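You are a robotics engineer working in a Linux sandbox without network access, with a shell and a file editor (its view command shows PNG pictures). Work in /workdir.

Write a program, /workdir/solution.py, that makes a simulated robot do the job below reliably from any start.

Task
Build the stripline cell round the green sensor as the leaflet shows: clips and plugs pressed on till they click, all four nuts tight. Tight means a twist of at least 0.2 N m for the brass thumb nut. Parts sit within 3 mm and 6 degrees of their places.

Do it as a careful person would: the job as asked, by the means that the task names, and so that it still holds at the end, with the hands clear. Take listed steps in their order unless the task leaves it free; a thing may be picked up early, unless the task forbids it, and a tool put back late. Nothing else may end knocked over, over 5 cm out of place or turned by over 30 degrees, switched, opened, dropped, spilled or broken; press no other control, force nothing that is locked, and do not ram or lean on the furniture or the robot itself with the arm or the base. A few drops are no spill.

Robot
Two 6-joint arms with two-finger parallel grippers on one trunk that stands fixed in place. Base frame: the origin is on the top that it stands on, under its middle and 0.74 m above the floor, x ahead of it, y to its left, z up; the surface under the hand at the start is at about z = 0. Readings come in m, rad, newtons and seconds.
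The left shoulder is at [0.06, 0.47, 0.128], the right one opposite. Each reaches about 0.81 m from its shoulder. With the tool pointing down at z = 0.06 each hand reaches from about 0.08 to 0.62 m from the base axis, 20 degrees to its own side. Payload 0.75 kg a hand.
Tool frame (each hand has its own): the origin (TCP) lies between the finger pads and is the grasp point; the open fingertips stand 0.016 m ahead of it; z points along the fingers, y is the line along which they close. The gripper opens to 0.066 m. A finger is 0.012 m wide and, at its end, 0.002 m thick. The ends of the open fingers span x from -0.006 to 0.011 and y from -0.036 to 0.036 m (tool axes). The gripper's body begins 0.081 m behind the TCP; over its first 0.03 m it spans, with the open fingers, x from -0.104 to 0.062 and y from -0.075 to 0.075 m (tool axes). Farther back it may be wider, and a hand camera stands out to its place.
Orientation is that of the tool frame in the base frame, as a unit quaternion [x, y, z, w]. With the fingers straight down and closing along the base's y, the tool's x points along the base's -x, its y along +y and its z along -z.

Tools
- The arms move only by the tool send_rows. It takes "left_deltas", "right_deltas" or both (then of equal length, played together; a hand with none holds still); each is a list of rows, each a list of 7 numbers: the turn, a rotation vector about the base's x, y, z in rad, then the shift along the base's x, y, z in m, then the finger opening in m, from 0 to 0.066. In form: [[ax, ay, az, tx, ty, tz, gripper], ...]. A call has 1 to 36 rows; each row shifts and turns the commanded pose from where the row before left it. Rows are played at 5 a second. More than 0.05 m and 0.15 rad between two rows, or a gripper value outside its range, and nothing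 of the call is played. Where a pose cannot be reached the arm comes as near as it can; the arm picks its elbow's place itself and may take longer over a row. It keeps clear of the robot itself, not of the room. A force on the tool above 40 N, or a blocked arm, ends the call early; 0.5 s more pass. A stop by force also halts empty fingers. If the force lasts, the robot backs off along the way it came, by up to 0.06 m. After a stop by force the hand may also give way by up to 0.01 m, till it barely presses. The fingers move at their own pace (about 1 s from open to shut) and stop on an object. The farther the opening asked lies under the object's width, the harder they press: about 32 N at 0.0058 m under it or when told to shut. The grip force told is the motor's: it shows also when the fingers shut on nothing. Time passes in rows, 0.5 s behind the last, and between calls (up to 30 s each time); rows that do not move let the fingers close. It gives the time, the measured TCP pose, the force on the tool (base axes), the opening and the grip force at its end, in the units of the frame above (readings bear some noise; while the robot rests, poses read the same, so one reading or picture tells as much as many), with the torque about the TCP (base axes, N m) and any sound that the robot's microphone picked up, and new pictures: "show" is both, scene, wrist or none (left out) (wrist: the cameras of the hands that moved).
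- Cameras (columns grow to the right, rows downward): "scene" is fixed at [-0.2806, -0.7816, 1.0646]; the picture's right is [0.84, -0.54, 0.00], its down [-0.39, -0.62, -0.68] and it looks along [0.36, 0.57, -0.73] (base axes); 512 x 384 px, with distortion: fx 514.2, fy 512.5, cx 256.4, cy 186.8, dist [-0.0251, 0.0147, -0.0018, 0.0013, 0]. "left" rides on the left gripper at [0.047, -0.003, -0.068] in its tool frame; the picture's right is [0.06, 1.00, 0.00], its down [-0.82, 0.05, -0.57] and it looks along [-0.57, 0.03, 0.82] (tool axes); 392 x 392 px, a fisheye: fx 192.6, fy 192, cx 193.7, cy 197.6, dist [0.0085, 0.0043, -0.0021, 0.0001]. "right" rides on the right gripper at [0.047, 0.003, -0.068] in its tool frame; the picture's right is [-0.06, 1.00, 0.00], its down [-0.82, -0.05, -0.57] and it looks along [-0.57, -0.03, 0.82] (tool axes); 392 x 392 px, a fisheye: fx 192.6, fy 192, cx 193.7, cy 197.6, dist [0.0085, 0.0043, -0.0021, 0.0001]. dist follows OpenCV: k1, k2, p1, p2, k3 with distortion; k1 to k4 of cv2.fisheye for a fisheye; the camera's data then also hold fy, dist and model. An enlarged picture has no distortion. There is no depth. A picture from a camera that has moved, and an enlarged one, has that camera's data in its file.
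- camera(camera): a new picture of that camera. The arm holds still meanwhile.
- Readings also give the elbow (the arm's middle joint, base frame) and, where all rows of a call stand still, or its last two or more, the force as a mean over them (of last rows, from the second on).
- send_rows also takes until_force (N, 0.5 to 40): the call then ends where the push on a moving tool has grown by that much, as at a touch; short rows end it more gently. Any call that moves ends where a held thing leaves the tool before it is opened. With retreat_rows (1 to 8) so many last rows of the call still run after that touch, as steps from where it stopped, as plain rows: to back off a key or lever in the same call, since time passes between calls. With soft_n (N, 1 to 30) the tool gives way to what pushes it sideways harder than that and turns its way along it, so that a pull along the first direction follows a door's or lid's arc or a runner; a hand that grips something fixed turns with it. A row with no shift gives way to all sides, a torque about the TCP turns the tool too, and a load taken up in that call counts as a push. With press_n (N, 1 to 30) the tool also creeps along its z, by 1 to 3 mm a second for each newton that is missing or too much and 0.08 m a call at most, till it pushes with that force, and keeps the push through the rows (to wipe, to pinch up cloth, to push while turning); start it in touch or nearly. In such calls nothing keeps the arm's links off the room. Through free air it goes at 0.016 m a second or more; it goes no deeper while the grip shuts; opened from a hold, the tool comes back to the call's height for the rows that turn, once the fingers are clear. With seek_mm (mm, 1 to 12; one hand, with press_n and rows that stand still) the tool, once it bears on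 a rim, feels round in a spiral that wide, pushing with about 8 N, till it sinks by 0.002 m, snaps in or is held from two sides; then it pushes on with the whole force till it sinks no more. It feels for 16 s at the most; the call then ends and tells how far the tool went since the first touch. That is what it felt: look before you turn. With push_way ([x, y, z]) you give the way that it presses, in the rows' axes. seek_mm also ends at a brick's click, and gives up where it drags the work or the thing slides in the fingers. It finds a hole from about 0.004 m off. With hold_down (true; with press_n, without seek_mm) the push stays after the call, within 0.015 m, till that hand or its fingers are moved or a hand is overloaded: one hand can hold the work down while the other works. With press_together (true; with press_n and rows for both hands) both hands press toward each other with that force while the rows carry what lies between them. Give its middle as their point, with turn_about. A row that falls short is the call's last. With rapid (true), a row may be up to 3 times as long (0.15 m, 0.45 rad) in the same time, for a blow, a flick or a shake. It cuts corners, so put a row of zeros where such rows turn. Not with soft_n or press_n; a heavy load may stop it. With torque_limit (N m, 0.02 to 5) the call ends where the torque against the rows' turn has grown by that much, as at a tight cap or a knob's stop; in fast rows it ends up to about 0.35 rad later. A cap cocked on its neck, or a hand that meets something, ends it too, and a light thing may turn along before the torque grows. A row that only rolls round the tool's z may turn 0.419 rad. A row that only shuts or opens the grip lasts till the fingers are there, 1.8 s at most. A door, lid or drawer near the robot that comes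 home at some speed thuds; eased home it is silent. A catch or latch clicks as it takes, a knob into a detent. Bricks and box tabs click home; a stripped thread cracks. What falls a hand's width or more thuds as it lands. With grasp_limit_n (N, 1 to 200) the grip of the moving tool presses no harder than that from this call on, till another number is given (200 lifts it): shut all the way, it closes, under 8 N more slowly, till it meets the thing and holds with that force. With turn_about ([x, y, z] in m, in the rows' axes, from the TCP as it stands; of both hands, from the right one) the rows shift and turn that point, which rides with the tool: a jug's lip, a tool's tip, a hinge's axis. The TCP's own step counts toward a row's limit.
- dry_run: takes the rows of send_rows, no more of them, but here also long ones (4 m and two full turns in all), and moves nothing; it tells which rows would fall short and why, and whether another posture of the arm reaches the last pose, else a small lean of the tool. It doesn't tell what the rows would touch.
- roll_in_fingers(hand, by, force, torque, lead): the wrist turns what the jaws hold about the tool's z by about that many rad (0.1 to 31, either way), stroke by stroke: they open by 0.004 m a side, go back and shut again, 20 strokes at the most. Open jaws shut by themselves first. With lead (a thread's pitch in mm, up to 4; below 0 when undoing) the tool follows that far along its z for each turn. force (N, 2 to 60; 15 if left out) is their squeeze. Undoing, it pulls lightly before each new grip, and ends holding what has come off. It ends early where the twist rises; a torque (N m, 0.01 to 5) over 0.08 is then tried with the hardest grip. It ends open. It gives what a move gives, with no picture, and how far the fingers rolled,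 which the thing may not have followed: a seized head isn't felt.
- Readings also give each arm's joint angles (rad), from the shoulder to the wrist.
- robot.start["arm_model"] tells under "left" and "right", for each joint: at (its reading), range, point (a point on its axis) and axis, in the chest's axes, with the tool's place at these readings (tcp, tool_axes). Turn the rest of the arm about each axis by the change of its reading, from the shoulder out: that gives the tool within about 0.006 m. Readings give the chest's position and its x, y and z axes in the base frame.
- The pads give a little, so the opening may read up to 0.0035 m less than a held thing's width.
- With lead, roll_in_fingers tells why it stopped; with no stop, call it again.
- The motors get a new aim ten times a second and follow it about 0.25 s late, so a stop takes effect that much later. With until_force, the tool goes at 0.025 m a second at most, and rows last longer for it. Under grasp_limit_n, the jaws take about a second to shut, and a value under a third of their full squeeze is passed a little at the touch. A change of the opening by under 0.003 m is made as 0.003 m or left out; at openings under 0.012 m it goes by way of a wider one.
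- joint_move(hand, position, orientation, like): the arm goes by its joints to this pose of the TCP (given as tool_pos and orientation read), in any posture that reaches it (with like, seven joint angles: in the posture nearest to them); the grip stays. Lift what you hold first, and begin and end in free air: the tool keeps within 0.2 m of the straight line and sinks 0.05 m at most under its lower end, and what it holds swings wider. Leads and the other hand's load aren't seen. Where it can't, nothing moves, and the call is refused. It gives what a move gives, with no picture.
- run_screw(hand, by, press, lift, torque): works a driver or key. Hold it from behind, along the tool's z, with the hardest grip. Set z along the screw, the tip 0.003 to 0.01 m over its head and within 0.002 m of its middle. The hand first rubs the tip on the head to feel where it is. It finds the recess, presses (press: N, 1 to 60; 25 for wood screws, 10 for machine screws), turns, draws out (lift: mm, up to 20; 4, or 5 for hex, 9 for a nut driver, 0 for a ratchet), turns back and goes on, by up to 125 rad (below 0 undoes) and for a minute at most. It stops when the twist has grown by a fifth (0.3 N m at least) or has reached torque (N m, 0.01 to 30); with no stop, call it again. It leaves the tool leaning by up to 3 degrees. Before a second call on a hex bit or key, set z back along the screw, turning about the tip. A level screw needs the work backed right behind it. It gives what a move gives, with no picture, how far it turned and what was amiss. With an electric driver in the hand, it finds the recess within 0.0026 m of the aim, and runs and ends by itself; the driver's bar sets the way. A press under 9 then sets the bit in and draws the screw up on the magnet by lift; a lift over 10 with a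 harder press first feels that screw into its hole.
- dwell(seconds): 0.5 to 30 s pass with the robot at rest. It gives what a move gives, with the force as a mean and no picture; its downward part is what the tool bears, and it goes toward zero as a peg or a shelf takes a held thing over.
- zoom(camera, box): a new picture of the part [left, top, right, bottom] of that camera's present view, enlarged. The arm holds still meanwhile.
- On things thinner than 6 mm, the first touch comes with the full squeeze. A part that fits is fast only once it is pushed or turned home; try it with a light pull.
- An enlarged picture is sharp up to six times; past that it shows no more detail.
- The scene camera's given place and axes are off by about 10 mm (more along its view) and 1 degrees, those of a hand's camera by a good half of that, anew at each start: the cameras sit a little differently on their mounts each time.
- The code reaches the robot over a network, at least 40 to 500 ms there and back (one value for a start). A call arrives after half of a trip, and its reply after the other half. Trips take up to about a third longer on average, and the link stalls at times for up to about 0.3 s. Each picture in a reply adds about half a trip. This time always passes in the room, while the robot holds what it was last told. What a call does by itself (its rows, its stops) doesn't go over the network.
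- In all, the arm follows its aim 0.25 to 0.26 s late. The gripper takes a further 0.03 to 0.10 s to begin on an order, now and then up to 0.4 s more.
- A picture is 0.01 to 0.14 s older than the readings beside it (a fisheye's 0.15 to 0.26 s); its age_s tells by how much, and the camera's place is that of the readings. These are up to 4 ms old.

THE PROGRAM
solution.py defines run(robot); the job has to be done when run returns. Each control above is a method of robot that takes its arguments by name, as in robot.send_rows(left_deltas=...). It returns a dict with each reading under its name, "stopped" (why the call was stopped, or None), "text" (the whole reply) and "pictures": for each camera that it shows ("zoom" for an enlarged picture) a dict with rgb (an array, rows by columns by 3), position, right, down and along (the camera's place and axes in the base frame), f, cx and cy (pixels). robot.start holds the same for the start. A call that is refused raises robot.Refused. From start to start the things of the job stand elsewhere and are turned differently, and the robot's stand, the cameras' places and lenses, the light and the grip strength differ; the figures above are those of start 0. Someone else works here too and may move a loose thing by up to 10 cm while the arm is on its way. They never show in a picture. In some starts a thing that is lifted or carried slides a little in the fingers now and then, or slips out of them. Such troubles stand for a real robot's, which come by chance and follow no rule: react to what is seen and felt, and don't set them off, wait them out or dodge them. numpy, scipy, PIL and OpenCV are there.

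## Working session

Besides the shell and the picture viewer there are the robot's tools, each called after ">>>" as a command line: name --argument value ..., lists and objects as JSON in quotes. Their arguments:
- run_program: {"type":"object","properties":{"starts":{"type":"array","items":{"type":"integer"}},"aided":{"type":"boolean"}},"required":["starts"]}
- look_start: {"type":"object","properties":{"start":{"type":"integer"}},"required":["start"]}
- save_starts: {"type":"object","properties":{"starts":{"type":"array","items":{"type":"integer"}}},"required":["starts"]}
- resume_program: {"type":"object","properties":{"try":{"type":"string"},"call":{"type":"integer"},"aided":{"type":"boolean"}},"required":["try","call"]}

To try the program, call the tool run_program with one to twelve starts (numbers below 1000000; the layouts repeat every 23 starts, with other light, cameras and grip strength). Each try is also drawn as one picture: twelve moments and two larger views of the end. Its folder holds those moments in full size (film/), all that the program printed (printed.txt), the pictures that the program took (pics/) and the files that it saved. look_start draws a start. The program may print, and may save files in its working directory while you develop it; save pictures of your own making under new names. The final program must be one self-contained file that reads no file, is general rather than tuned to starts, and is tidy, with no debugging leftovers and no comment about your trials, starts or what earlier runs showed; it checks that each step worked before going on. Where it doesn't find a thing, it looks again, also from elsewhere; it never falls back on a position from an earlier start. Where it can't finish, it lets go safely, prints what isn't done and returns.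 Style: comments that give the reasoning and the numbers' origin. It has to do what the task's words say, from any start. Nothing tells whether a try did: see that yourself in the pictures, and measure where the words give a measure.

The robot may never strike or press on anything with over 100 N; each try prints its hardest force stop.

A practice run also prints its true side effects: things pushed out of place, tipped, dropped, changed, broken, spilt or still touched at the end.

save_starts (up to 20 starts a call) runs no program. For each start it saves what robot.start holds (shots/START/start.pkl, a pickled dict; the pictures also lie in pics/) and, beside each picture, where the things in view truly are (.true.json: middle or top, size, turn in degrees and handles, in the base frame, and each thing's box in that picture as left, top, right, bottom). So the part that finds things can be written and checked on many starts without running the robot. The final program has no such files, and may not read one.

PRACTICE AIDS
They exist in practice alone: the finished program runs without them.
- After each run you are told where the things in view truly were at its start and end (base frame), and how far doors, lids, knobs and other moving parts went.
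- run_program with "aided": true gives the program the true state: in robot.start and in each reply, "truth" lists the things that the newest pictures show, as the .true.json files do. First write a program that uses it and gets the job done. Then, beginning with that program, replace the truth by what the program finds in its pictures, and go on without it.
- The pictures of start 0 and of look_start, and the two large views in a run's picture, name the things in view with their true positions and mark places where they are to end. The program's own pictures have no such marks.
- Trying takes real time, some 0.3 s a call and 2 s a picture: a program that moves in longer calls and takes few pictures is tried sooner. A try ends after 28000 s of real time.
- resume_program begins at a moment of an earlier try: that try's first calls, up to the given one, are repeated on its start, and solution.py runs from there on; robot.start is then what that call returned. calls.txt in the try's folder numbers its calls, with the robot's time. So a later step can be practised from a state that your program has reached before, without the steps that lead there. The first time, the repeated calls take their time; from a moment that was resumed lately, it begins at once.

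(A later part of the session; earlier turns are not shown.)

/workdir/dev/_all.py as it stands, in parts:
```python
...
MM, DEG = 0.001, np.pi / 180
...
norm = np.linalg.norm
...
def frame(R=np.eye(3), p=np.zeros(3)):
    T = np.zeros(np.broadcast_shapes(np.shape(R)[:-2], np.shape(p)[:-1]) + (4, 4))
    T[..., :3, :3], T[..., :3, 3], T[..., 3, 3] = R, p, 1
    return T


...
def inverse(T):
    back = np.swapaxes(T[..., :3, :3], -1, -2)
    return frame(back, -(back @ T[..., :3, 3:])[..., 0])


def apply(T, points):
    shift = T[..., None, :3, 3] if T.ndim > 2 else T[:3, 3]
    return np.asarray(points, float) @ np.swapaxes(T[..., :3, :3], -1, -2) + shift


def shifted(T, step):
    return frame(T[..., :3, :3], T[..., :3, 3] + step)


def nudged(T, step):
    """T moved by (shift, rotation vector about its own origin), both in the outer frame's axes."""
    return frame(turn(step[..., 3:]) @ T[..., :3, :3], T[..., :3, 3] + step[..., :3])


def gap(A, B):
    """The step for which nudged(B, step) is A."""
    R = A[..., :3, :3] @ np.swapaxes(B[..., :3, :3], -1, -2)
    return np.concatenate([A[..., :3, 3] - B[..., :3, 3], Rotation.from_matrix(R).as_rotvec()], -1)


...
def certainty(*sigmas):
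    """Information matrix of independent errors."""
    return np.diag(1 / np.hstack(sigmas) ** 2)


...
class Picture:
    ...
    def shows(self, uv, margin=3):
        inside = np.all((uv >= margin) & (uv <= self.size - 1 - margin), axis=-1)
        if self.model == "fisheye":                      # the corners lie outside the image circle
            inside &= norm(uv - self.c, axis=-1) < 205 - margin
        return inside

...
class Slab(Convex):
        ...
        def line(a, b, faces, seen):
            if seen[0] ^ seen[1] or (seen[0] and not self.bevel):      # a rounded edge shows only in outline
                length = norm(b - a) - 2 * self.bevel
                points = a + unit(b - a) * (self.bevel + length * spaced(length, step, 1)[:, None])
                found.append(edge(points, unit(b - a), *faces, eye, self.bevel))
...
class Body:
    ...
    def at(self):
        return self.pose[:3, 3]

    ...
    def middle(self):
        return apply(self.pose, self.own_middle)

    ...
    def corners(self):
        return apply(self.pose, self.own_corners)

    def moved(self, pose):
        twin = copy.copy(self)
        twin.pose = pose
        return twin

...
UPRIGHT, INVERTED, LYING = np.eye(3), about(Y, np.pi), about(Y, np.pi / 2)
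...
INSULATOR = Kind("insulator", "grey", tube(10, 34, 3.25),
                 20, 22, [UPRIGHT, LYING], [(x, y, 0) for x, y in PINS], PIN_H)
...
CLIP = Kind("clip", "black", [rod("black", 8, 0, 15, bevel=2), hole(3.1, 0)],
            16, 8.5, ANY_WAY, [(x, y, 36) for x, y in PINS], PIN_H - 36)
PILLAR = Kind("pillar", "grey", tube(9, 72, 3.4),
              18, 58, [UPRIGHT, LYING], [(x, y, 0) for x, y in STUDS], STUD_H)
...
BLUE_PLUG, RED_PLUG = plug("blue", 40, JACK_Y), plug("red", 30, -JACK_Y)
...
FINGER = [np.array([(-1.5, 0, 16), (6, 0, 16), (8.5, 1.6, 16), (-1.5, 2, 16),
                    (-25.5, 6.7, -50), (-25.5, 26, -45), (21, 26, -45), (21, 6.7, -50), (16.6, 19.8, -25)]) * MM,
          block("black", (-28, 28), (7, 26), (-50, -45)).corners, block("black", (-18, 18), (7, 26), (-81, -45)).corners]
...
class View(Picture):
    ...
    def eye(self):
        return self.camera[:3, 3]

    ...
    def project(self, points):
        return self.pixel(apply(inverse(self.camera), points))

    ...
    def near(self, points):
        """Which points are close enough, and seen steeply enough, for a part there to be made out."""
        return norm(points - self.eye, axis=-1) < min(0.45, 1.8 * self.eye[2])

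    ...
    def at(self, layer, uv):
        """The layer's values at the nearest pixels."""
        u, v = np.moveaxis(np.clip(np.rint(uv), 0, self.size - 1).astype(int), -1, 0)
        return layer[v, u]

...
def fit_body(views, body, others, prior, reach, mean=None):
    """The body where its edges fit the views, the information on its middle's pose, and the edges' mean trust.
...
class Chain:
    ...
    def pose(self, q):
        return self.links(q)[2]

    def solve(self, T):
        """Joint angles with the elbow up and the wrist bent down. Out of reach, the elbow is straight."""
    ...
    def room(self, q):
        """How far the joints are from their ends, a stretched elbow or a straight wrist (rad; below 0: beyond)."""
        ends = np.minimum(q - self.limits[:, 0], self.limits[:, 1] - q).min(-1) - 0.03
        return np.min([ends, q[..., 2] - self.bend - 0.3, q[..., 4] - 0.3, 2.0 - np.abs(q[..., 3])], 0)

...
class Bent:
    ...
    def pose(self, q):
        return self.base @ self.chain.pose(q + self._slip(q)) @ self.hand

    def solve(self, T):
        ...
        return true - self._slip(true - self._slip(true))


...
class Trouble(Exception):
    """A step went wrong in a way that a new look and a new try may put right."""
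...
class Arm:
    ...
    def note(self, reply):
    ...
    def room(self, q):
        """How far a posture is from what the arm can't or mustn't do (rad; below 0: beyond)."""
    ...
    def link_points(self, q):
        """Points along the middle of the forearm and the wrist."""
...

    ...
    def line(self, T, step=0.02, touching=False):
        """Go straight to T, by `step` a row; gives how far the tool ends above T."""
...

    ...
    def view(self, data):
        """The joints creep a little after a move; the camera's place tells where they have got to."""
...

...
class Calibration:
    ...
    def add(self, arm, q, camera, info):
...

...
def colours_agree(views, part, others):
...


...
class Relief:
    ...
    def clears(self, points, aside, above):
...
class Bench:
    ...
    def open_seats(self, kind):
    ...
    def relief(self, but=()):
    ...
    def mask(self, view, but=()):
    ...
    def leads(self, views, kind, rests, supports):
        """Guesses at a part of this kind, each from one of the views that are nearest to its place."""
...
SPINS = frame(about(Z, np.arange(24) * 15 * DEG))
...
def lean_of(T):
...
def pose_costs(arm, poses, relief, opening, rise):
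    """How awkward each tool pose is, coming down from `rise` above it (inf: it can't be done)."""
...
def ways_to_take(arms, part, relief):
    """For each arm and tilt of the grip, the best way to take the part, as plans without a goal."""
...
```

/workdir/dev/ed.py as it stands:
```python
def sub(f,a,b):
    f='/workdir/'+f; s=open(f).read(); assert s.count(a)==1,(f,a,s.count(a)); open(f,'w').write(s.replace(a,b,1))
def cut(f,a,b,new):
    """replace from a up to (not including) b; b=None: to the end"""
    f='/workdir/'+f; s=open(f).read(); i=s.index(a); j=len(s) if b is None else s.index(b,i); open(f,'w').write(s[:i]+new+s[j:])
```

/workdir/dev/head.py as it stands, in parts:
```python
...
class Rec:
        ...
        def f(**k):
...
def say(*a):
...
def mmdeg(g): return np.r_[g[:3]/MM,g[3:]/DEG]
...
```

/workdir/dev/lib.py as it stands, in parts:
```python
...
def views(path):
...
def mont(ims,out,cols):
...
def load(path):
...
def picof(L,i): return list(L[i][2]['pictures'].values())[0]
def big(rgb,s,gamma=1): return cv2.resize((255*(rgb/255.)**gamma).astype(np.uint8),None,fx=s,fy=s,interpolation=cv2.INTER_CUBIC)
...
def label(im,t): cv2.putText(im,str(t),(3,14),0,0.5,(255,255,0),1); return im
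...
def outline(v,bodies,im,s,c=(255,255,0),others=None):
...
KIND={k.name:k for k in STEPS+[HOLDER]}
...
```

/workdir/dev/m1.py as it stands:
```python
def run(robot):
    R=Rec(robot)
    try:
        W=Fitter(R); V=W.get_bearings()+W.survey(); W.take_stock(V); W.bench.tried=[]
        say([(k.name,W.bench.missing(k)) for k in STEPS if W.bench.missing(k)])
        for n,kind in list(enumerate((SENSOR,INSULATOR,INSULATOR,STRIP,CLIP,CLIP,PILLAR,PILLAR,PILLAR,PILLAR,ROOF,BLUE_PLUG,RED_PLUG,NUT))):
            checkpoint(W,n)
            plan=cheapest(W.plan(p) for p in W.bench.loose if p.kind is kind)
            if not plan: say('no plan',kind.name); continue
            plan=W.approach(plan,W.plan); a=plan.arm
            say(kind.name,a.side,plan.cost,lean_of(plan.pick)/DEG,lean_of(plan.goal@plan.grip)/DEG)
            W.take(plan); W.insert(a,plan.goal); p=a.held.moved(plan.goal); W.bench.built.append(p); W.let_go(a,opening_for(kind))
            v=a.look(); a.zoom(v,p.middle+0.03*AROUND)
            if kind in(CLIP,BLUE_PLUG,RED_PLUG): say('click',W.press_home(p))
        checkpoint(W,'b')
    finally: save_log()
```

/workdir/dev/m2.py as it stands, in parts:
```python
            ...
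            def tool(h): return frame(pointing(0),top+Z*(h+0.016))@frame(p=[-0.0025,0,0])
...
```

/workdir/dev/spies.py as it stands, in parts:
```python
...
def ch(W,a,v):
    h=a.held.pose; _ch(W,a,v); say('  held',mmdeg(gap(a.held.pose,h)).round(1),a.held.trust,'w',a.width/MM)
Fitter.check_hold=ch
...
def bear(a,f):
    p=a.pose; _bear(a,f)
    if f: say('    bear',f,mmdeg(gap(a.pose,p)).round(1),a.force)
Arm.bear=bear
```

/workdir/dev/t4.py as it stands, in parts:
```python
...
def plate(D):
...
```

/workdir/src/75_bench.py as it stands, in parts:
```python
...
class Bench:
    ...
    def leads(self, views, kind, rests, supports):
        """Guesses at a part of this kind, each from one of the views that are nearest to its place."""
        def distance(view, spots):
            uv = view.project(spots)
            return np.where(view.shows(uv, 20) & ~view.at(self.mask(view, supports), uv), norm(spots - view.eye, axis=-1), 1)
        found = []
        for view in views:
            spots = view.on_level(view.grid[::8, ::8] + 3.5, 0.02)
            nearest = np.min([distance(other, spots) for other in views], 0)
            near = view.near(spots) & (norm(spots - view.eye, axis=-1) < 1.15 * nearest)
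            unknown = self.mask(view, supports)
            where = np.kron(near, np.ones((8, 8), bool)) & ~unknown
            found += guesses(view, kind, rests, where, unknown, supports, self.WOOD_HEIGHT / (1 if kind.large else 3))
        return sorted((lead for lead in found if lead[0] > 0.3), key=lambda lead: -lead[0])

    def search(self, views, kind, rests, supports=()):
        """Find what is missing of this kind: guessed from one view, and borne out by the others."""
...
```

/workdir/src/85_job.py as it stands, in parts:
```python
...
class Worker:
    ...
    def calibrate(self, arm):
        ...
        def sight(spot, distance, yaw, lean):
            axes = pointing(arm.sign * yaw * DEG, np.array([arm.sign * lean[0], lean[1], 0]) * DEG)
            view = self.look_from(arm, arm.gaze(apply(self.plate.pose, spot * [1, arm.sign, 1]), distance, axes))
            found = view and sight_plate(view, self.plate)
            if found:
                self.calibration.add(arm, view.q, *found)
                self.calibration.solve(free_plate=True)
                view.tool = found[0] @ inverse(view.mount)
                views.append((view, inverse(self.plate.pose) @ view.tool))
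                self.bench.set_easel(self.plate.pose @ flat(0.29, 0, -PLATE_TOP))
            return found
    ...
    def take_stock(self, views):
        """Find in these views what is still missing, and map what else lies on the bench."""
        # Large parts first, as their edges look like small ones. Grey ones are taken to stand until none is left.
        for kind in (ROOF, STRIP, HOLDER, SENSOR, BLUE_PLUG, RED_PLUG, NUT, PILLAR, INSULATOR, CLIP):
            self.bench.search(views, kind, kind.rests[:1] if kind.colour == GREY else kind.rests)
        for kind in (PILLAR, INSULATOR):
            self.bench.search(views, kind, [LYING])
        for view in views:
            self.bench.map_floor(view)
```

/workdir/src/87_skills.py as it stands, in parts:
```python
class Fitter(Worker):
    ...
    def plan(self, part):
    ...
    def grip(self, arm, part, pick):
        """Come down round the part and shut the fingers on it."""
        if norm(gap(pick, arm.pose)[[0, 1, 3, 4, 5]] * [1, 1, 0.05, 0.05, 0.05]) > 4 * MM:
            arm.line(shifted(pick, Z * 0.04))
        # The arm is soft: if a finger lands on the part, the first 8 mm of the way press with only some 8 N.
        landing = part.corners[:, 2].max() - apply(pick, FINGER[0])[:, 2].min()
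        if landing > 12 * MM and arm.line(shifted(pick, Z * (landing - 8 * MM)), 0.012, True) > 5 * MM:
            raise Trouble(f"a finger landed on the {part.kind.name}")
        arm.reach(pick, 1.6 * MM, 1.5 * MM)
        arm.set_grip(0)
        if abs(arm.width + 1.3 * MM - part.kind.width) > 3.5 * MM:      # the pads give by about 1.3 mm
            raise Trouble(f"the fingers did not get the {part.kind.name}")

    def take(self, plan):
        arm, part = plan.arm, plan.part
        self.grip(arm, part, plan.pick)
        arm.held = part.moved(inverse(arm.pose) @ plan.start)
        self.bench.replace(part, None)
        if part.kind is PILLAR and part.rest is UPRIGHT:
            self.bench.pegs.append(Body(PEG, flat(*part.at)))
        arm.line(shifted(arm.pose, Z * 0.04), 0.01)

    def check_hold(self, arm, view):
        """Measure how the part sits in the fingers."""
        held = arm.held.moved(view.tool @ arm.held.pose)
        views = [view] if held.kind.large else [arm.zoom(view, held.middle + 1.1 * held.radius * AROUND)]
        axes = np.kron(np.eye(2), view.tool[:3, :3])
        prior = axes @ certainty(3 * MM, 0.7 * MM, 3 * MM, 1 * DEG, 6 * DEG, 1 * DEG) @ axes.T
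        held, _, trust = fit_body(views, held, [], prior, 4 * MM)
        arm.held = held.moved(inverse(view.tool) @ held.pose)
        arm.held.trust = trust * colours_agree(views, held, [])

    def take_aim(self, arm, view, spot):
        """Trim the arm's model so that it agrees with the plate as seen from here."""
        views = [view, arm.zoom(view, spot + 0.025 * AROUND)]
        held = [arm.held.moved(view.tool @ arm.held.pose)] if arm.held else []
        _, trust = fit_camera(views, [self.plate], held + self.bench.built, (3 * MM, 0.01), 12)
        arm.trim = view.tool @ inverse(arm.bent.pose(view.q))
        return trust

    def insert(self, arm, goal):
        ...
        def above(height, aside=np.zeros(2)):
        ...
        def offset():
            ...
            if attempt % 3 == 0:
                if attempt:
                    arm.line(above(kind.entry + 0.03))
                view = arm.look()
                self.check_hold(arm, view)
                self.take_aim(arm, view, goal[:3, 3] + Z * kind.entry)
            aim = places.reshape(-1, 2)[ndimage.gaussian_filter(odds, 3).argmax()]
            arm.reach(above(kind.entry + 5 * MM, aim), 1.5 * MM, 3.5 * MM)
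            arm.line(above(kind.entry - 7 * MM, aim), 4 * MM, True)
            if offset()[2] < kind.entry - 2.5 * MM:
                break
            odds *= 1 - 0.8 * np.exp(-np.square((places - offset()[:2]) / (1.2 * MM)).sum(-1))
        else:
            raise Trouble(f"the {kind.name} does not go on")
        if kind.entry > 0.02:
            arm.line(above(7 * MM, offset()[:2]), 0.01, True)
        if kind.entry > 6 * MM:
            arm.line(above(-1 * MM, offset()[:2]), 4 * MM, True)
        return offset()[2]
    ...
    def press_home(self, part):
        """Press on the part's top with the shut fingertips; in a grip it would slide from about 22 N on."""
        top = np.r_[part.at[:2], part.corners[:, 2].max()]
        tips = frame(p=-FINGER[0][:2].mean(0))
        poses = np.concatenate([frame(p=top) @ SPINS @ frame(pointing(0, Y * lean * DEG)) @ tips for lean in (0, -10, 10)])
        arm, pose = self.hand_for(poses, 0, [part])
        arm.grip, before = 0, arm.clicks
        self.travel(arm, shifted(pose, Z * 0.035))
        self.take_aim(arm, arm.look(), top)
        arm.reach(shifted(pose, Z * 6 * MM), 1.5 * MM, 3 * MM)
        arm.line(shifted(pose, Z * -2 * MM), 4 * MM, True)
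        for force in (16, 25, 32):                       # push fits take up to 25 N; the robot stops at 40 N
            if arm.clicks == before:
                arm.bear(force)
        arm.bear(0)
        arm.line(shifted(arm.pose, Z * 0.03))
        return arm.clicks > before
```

View /workdir/tmp/a.png

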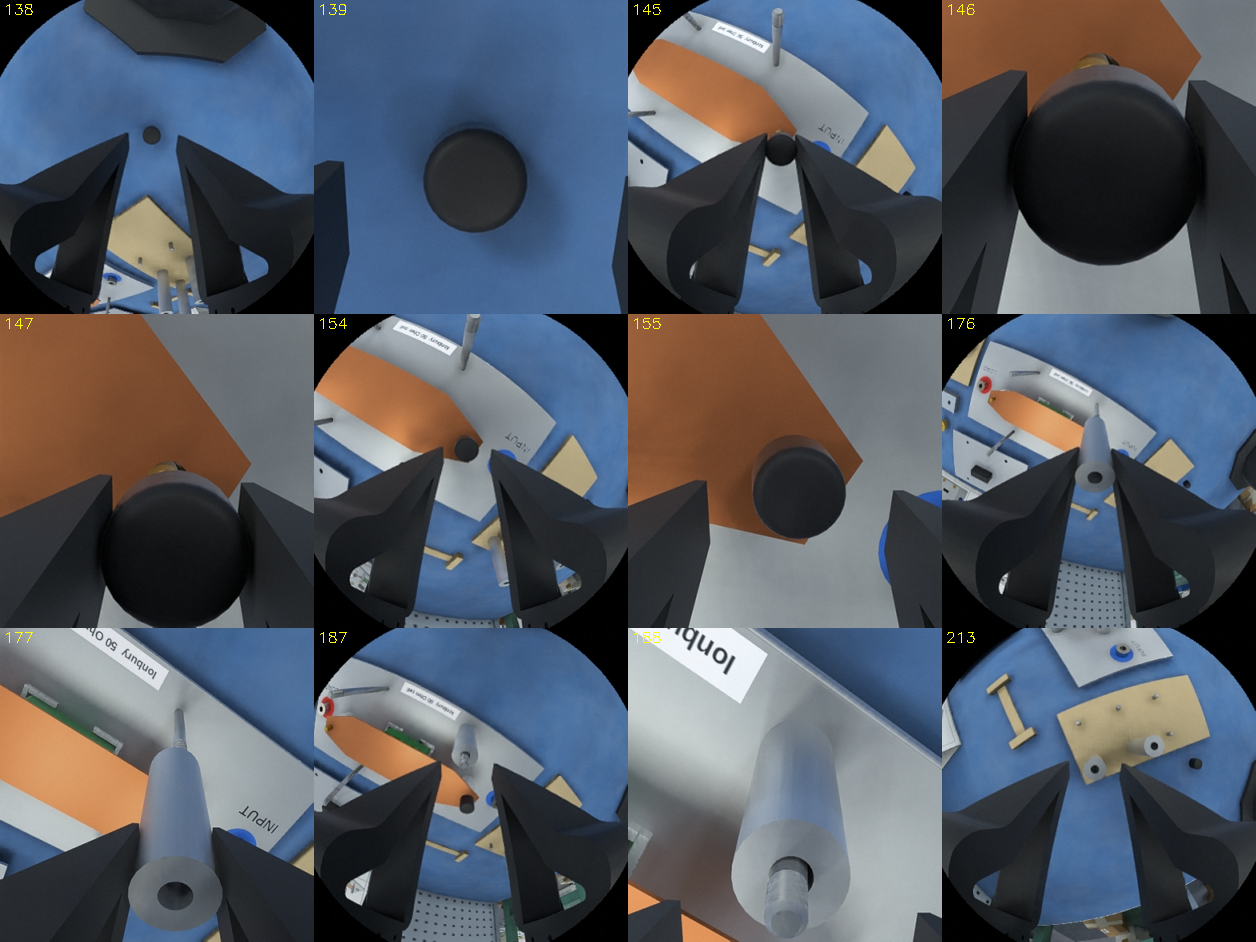

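```bash
cd /workdir/dev && cat >> lib.py <<'E'
def cp(run,name):
    import _all
    class U(pickle.Unpickler):
        def persistent_load(s,p): return None if p[0]=='robot' else KIND[p[1]] if p[0]=='kind' else getattr(_all,p[1])
    return U(open(f'/workdir/runs/{run}/cp_{name}.pkl','rb')).load()[1]
def rviews(run,W,upto=10**9):
    L=load(run); A={a.side:copy.copy(a) for a in W.arms}; V=[]
    for a in A.values(): a.trim=frame()
    for i,(n,k,r) in enumerate(L[:upto+1]):
        if 'left_tool_pos' in r:
            for a in A.values(): a.note(r)
        if n in('camera','zoom'): v=A[k['camera']].view(picof(L,i)); v.i=i; v.side=k['camera']; v.call=n; V.append(v)
    return V
def relief_im(r,s=1):
    h=r.heights[::-1,::-1]; return cv2.resize(cv2.applyColorMap(np.uint8(np.clip(h/0.1,0,1)*255),cv2.COLORMAP_TURBO)[...,::-1],None,fx=s,fy=s,interpolation=0)
E
cat > t25.py <<'E'
from lib import *
W=cp('025_start1',5); p=[p for p in W.bench.loose if p.kind is CLIP][0]; print(p.middle,p.rest is UPRIGHT)
r=W.bench.relief([p]); ways=ways_to_take(W.arms,p,r)
for w in ways:
    g=W.plate.pose@W.bench.open_seats(CLIP)[0]@SPINS@w.grip; q=w.arm.bent.solve(np.stack([g,shifted(g,Z*0.039)]))
    print(w.arm.side,round(w.cost,2),round(lean_of(w.pick)/DEG),(w.arm.room(q).min(0)>0).sum(),r.clears(w.arm.link_points(q[0]),.05,.04).sum(),pose_costs(w.arm,g,r,0.026,0.039).min())
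V=rviews('025_start1',W,43)
mont([label(outline(v,W.bench.loose,big(v.rgb,0.8),0.8),v.i) for v in V[10:]]+[cv2.resize(relief_im(r),None,fx=.55,fy=.55)],'../tmp/a.png',4)
E
python t25.py
```

```text
[0.4892 0.5759 0.0119] False
```

View /workdir/tmp/a.png

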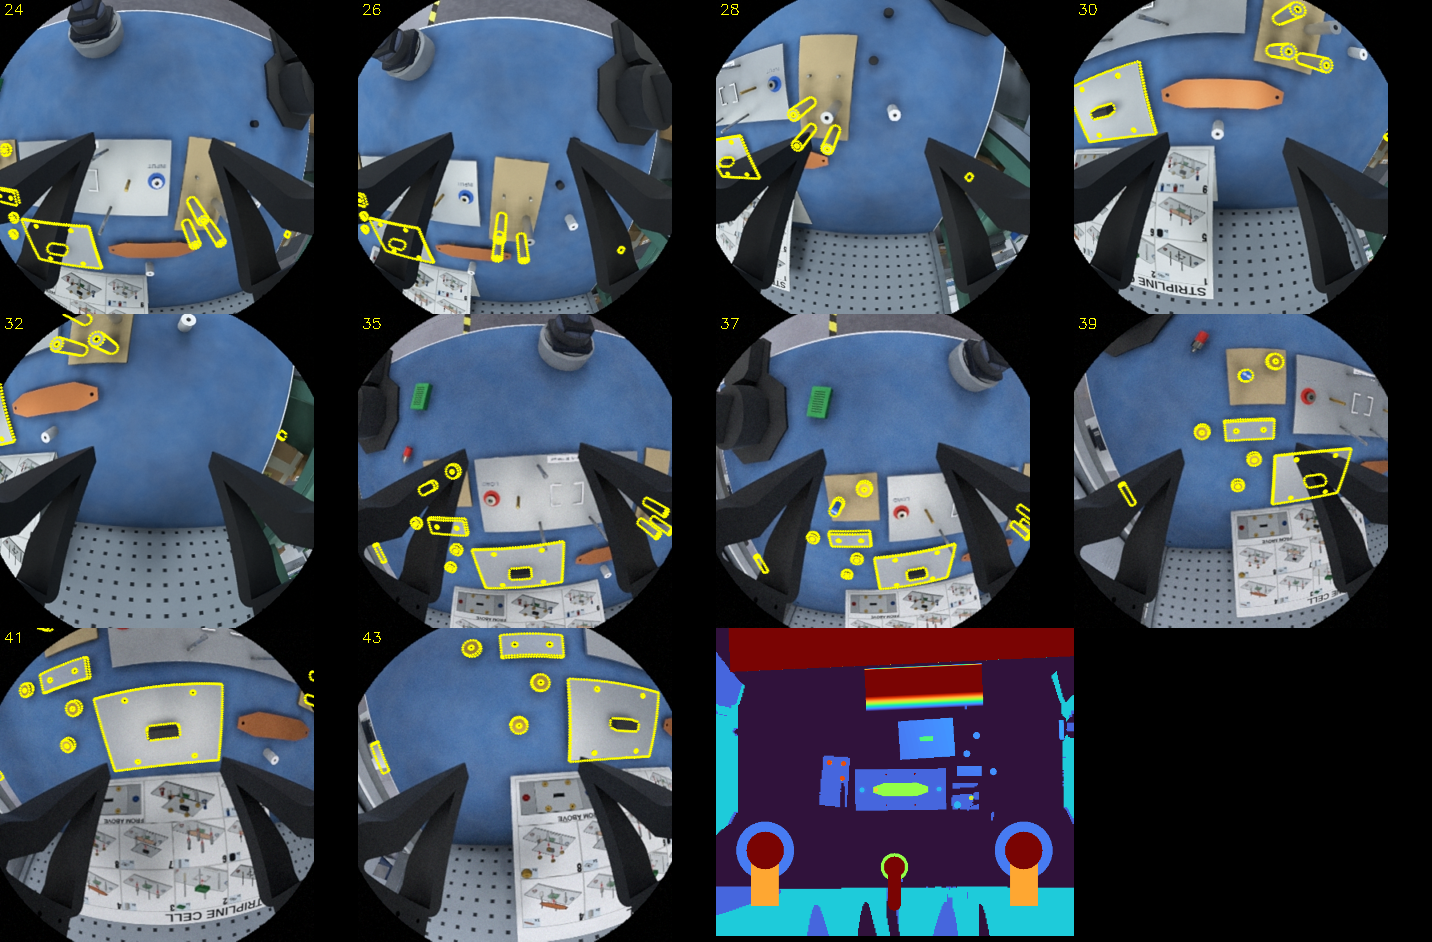

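```bash
cd /workdir/dev && cat > t26.py <<'E'
from lib import *
W=cp('025_start1',0); V=rviews('025_start1',W,43); B=W.bench
for k,c in ((CLIP,[0.25,0.302,0.008]),(RED_PLUG,[0.183,-0.346,0.009]),(PILLAR,[0.33,0.24,0.044])):
    c=np.array(c); print(k.name,[(v.i,round(norm(c-v.eye),2)) for v in V if v.shows(v.project(c),20) and not v.at(B.mask(v),v.project(c)) and v.near(c)])
    L=B.leads(V,k,k.rests[:1] if k is PILLAR else k.rests,()); print([(round(s,2),g.middle.round(3)) for s,g in L if norm(g.middle-c)<0.02][:3])
pts=np.array([(x,-0.225,0) for x in np.arange(0.2,0.3,0.004)])
for v in V:
    uv=v.project(pts); ok=v.near(pts)&v.shows(uv)&~v.at(B.mask(v),uv); print(v.i,''.join('tgkwbcnrB'[m] if o else '.' for m,o in zip(v.at(v.odds,uv).argmax(1),ok)),end=' | ')
mont([label(outline(v,B.loose,big(v.rgb,0.8),0.8),v.i) for v in V[:10]],'../tmp/a.png',5)
E
python t26.py
```

```text
clip [(14, np.float64(0.41)), (26, np.float64(0.31)), (28, np.float64(0.27))]
[(np.float32(0.95), array([0.246, 0.301, 0.012])), (np.float32(0.95), array([0.25 , 0.302, 0.012])), (np.float32(0.94), array([0.25 , 0.301, 0.012]))]
red plug [(35, np.float64(0.36)), (39, np.float64(0.28))]
[(np.float32(0.75), array([ 0.183, -0.339,  0.023])), (np.float32(0.67), array([ 0.186, -0.349,  0.013])), (np.float32(0.5), array([ 0.187, -0.346,  0.013]))]
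pillar [(3, np.float64(0.37)), (20, np.float64(0.29)), (24, np.float64(0.31)), (26, np.float64(0.31)), (28, np.float64(0.25))]
[(np.float32(0.88), array([0.334, 0.237, 0.04 ])), (np.float32(0.77), array([0.334, 0.236, 0.04 ])), (np.float32(0.62), array([0.34 , 0.234, 0.04 ]))]
3 kwwwww...wwwwwwwwwwwwwwww | 5 ......................... | 7 ..................wwwwwww | 9 twwwww....wwwwwwwwwwwwwww | 11 ......................... | 14 tgwwww..wwwwwwwwwwwwwwwww | 16 ......................... | 18 ......................... | 20 ......................... | 22 gwwwww.wwwwwwwwwwwwwwwwww | 24 tgwww.wwwwwwww........... | 26 ......................... | 28 ......................... | 30 ......................... | 32 ......................... | 35 ....................wwwww | 37 kgww.........wwwwwwwwwwww | 39 gwb.......wwwwwwwwwwwwwww | 41 ......................... | 43 ......................... | 
```

View /workdir/tmp/a.png

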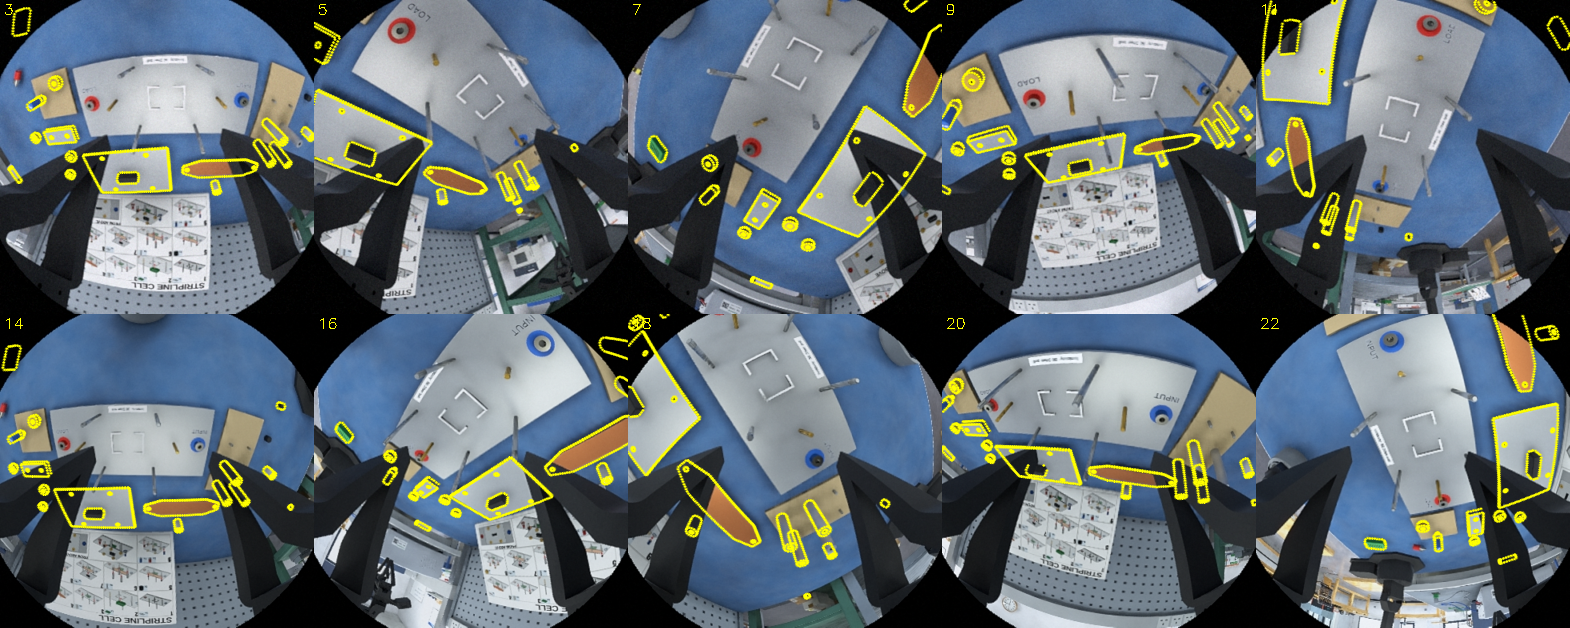

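```bash
cd /workdir/dev && python - <<'E'
from ed import *
sub('src/85_job.py','''                self.calibration.add(arm, view.q, *found)
                self.calibration.solve(free_plate=True)
                view.tool = found[0] @ inverse(view.mount)
                views.append((view, inverse(self.plate.pose) @ view.tool))
''','''                views.append((view, inverse(self.plate.pose) @ found[0] @ inverse(view.mount)))
                self.calibration.add(arm, view.q, *found)
                self.calibration.solve(free_plate=True)
''')
sub('src/85_job.py','''        for kind in (PILLAR, INSULATOR):
            self.bench.search(views, kind, [LYING])
''','')
sub('src/75_bench.py','''            unknown = self.mask(view, supports)
''','''            near &= np.abs(spots[..., 1]) < 0.52         # the bench ends at 0.57
            unknown = self.mask(view, supports)
''')
cut('src/87_skills.py','        # The arm is soft: if','        arm.reach(pick','''        # The arm is soft: if a finger lands on the part, 12 mm more of the way press with only some 12 N.
        landing = part.corners[:, 2].max() - apply(pick, FINGER[0])[:, 2].min()
        if landing > 15 * MM and arm.line(shifted(pick, Z * (landing - 12 * MM)), 0.012, True) > 9 * MM:
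            raise Trouble(f"a finger landed on the {part.kind.name}")
''')
sub('src/87_skills.py','''        arm.held = part.moved(inverse(arm.pose) @ plan.start)
''','''        # The pads centre the part and square it to themselves; only within their plane does it stay as it was.
        planned = inverse(plan.grip)
        arm.held = part.moved(nudged(planned, gap(inverse(arm.pose) @ plan.start, planned) * [1, 0, 1, 0, 1, 0]))
''')
cut('src/87_skills.py','        axes = np.kron','    def take_aim','''        axes, fits = np.kron(np.eye(2), view.tool[:3, :3]), []
        for shift, tilt, reach in ((1, 1, 2), (4, 10, 8)):      # as it was gripped, or after a slide (mm, degrees, mm)
            prior = certainty(np.array([shift, 0.4, shift]) * MM, np.array([0.5, tilt, 0.5]) * DEG)
            fit, _, trust = fit_body(views, held, [], axes @ prior @ axes.T, reach * MM)
            fit.trust = trust * colours_agree(views, fit, [])
            fits.append(fit)
        self.fits = fits
        held = fits[bool(fits[1].trust > fits[0].trust + 0.05)]
        arm.held = held.moved(inverse(view.tool) @ held.pose)

''')
sub('src/87_skills.py','''            arm.line(above(kind.entry - 7 * MM, aim), 4 * MM, True)
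            if offset()[2] < kind.entry - 2.5 * MM:
''','''            arm.line(above(kind.entry - 6 * MM, aim), 4 * MM, True)
            if kind.entry + 2.5 * MM > offset()[2] > kind.entry - 3 * MM:
                arm.bear(7)
            if offset()[2] < kind.entry - 3 * MM:
''')
sub('src/87_skills.py','for force in (16, 25, 32):   ','for force in (18, 30):       ')
E
python - <<'E'
from ed import *
sub('dev/spies.py',"a.held.trust,'w'","[round(float(f.trust),2) for f in W.fits],mmdeg(gap(inverse(v.tool)@W.fits[1].pose,h)).round(1)[[0,2,4]],'w'")
sub('dev/spies.py',"if f: say('    bear',f,mmdeg(gap(a.pose,p)).round(1),a.force)","if f: say('    bear',f,mmdeg(gap(a.pose,p)).round(1)[:3],a.force)")
sub('dev/m1.py',"W.take(plan); W.insert","W.take(plan); c=a.clicks; W.insert")
sub('dev/m1.py',"if kind in(CLIP,BLUE_PLUG,RED_PLUG): say","if kind in(CLIP,BLUE_PLUG,RED_PLUG) and a.clicks==c: say")
E
cd .. && python dev/mk.py spies m1
```

```text
1847 lines
```

>>> run_program --starts '[1]'

```text
start 1: the program crashed; ended at 492 s after 350 calls; force stops 0; side effects: none; picture: runs/026_start1/film.png
truly, at the start (base frame, m): pillar middle [0.386, 0.239, 0.044], turned 175.0 degrees; pillar middle [0.382, 0.187, 0.044], turned 175.0 degrees; pillar middle [0.334, 0.243, 0.044], turned 175.0 degrees; pillar middle [0.33, 0.191, 0.044], turned 175.0 degrees; white insulator middle [0.521, 0.109, 0.017], turned 115.0 degrees; white insulator middle [0.342, 0.344, 0.017], turned 37.0 degrees; green sensor middle [0.067, -0.294, 0.009], turned -16.0 degrees; copper strip middle [0.457, 0.115, 0.013], turned -90.0 degrees; cell roof middle [0.469, -0.118, 0.026], turned -87.0 degrees; brass thumb nut middle [0.412, -0.262, 0.009], turned -84.0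 degrees; brass thumb nut middle [0.347, -0.357, 0.009], turned -26.0 degrees; brass thumb nut middle [0.227, -0.226, 0.017], turned 180.0 degrees; brass thumb nut middle [0.479, -0.298, 0.009], turned -114.0 degrees; contact clip middle [0.255, 0.304, 0.008], turned 100.0 degrees; contact clip middle [0.167, 0.324, 0.008], turned 15.0 degrees; blue attenuator middle [0.252, -0.276, 0.033], turned 53.0 degrees
truly, at the end (base frame, m): pillar middle [0.341, 0.032, 0.048], turned -174.0 degrees; pillar middle [0.341, -0.072, 0.048], turned 179.0 degrees; pillar middle [0.229, -0.072, 0.048], turned 166.0 degrees; white insulator middle [0.285, -0.11, 0.029], turned 52.0 degrees; green sensor middle [0.284, -0.022, 0.024], turned -90.0 degrees; copper strip middle [0.284, -0.02, 0.047], turned -90.0 degrees; cell roof middle [0.284, -0.02, 0.099], turned -90.0 degrees; brass thumb nut middle [0.412, -0.262, 0.009], turned -84.0 degrees; brass thumb nut middle [0.347, -0.357, 0.009], turned -26.0 degrees; brass thumb nut middle [0.227, -0.226, 0.017], turned 180.0 degrees; brass thumb nut middle [0.479, -0.298, 0.009], turned -114.0 degrees; contact clip middle [0.285, 0.07, 0.056], turned 55.0 degrees; contact clip middle [0.285, -0.11, 0.056], turned -162.0 degrees; blue attenuator middle [0.252, -0.276, 0.033], turned 53.0 degrees; red load middle [0.186, -0.344, 0.009], turned -143.0 degrees; brass nut board middle [0.253, -0.252, 0.004], turned -90.0 degrees
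3 -0.2  0.2  0.3 -0.2  0. ] [0.6, 0.6] [-0.3  0.2 -0.2] w 16.9
[260]   trim [ 0.4 -0.3  0.7 -0.1  0.1 -0.1] 0.79
[264]     at [-0.5  0.  84.2 -0.1  0.1  0.1] [  9.1 -14.9   3.1]
[265]     at [ 0.1 -1.2 13.2 -1.  -0.4  0. ] [ 3.2 -4.8  3.3]
[266]     at [ 0.4 -1.8  7.  -1.2 -0.6 -0. ] [ 1.  -1.5  2.7]
[271] checkpoint 8 t 392.1 wall 436
[274]   seen pillar l [-1.69  1.33 -0.06] 0.65 U 9.43
[277]   seen pillar l [ 0.4   0.8  -0.15] 0.72 U 9.28
[277] pillar left 0.7 10.0 10.0
[286]   held [-0.2  1.4 -0.3 -0.8 -0.3 -0.1] [0.24, 0.19] [7.5 0.5 5.6] w 16.8
[287]   trim [ 1.1 -0.7 -0.2  0.2  0.1  0.1] 0.71
[291]     at [-1.   1.2 84.4 -0.1  0.1 -0. ] [ 0.  -2.9  2.9]
[292]     at [ 0.1  0.6 16.  -1.4 -0.3  0.5] [ 2.9 -7.2  5.1]
[293]     at [ 0.2  1.2  7.7 -1.  -0.4  0. ] [0.1 5.6 1.3]
[298] checkpoint 9 t 423.2 wall 475
[301]   seen pillar l [-1.59  3.48 -0.28] 0.67 U 9.89
[301] pillar left 1.03 20.0 20.0
[311]   held [-0.3  0.5  0.2 -0.2 -0.2 -0.1] [0.46, 0.47] [-0.3  0.2 -0.2] w 16.8
[312]   trim [ 0.7  0.9  1.1 -0.1 -0.2 -0.2] 0.76
[316]     at [-0.6  2.3 77.1  0.7  0.4  0.1] [ 10.5 -17.9   2.7]
[317]     at [ 0.9 -0.  14.8 -1.6 -0.8  0.1] [ 4.4 -9.3  5. ]
[318]     at [ 0.4  1.4 -0.2 -0.3 -0.1 -0. ] [-3.9 10.4 -0.7]
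[323] checkpoint 10 t 452.8 wall 515
[326]   seen roof r [ 0.92  0.13 -0.45] 0.77 U 12.92
[326] roof right 0.06 0.32 0.0
[335]   held [ 0.2 -0.  -0.  -0.1 -0.3  0. ] [0.69, 0.69] [ 0.2 -0.  -0.3] w 17.5
[336]   trim [-0. -0. -0. -0.  0.  0.] 0.0
[340]     at [-0.6  0.2 10.2  0.3  0.1 -0. ] [0.2 1.4 0.7]
[341]     at [-0.7  0.2  2.8  0.4 -0.  -0.2] [0.5 1.3 5.9]
[346] checkpoint 11 t 485.0 wall 548
[346] no plan blue plug
[346] checkpoint 12 t 485.0 wall 548
[349]   seen red plug r [-0.98  0.73  0.67] 0.46 L 1.34
[349] red plug right 2.06 40.0 50.0
Traceback (most recent call last):
  File "solution.py", line 1843, in run
    W.take(plan); c=a.clicks; W.insert(a,plan.goal); p=a.held.moved(plan.goal); W.bench.built.append(p); W.let_go(a,opening_for(kind))
    ~~~~~~^^^^^^
  File "solution.py", line 1653, in take
    self.grip(arm, part, plan.pick)
    ~~~~~~~~~^^^^^^^^^^^^^^^^^^^^^^
  File "solution.py", line 1645, in grip
    raise Trouble(f"a finger landed on the {part.kind.name}")
<run_path>.Trouble: a finger landed on the red plug
```

```bash
cd /workdir && ls && wc -l src/* dev/*.py
```

```text
dev
pics
runs
shots
solution.py
src
start0
tmp
    98 src/10_geom.py
    76 src/20_cam.py
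   184 src/30_solids.py
   139 src/35_parts.py
    66 src/38_view.py
   156 src/40_fit.py
    86 src/50_kin.py
   165 src/60_arm.py
   137 src/65_calib.py
   121 src/70_find.py
   143 src/75_bench.py
   126 src/80_plan.py
    91 src/85_job.py
   165 src/87_skills.py
  1747 dev/_all.py
    43 dev/cam0.py
    19 dev/col1.py
    34 dev/col2.py
    12 dev/ctl1.py
    15 dev/ctl2.py
    64 dev/dimfit.py
    53 dev/dims.py
    18 dev/e1.py
    26 dev/e2.py
    23 dev/e3.py
    31 dev/e4.py
     5 dev/ed.py
    26 dev/exp_head.py
    14 dev/fing1.py
    69 dev/fing2.py
    58 dev/head.py
    32 dev/kin1.py
    41 dev/kin2.py
    94 dev/lib.py
    16 dev/m1.py
    19 dev/m2.py
    27 dev/m3.py
     5 dev/mk.py
    38 dev/platefit.py
    12 dev/s1.py
    20 dev/spies.py
    17 dev/t1.py
    14 dev/t10.py
    16 dev/t11.py
    15 dev/t12.py
     9 dev/t13.py
    17 dev/t14.py
    12 dev/t15.py
    13 dev/t16.py
    17 dev/t17.py
    31 dev/t18.py
    22 dev/t19.py
    14 dev/t2.py
    14 dev/t20.py
    13 dev/t21.py
    15 dev/t22.py
    20 dev/t23.py
    14 dev/t24.py
     8 dev/t25.py
     9 dev/t26.py
     5 dev/t3.py
    27 dev/t4.py
    11 dev/t5.py
    14 dev/t6.py
    20 dev/t7.py
    24 dev/t8.py
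    20 dev/t9.py
    21 dev/x0.py
    26 dev/x1.py
    24 dev/x2.py
    10 dev/x3.py
    15 dev/x4.py
  4821 total
```

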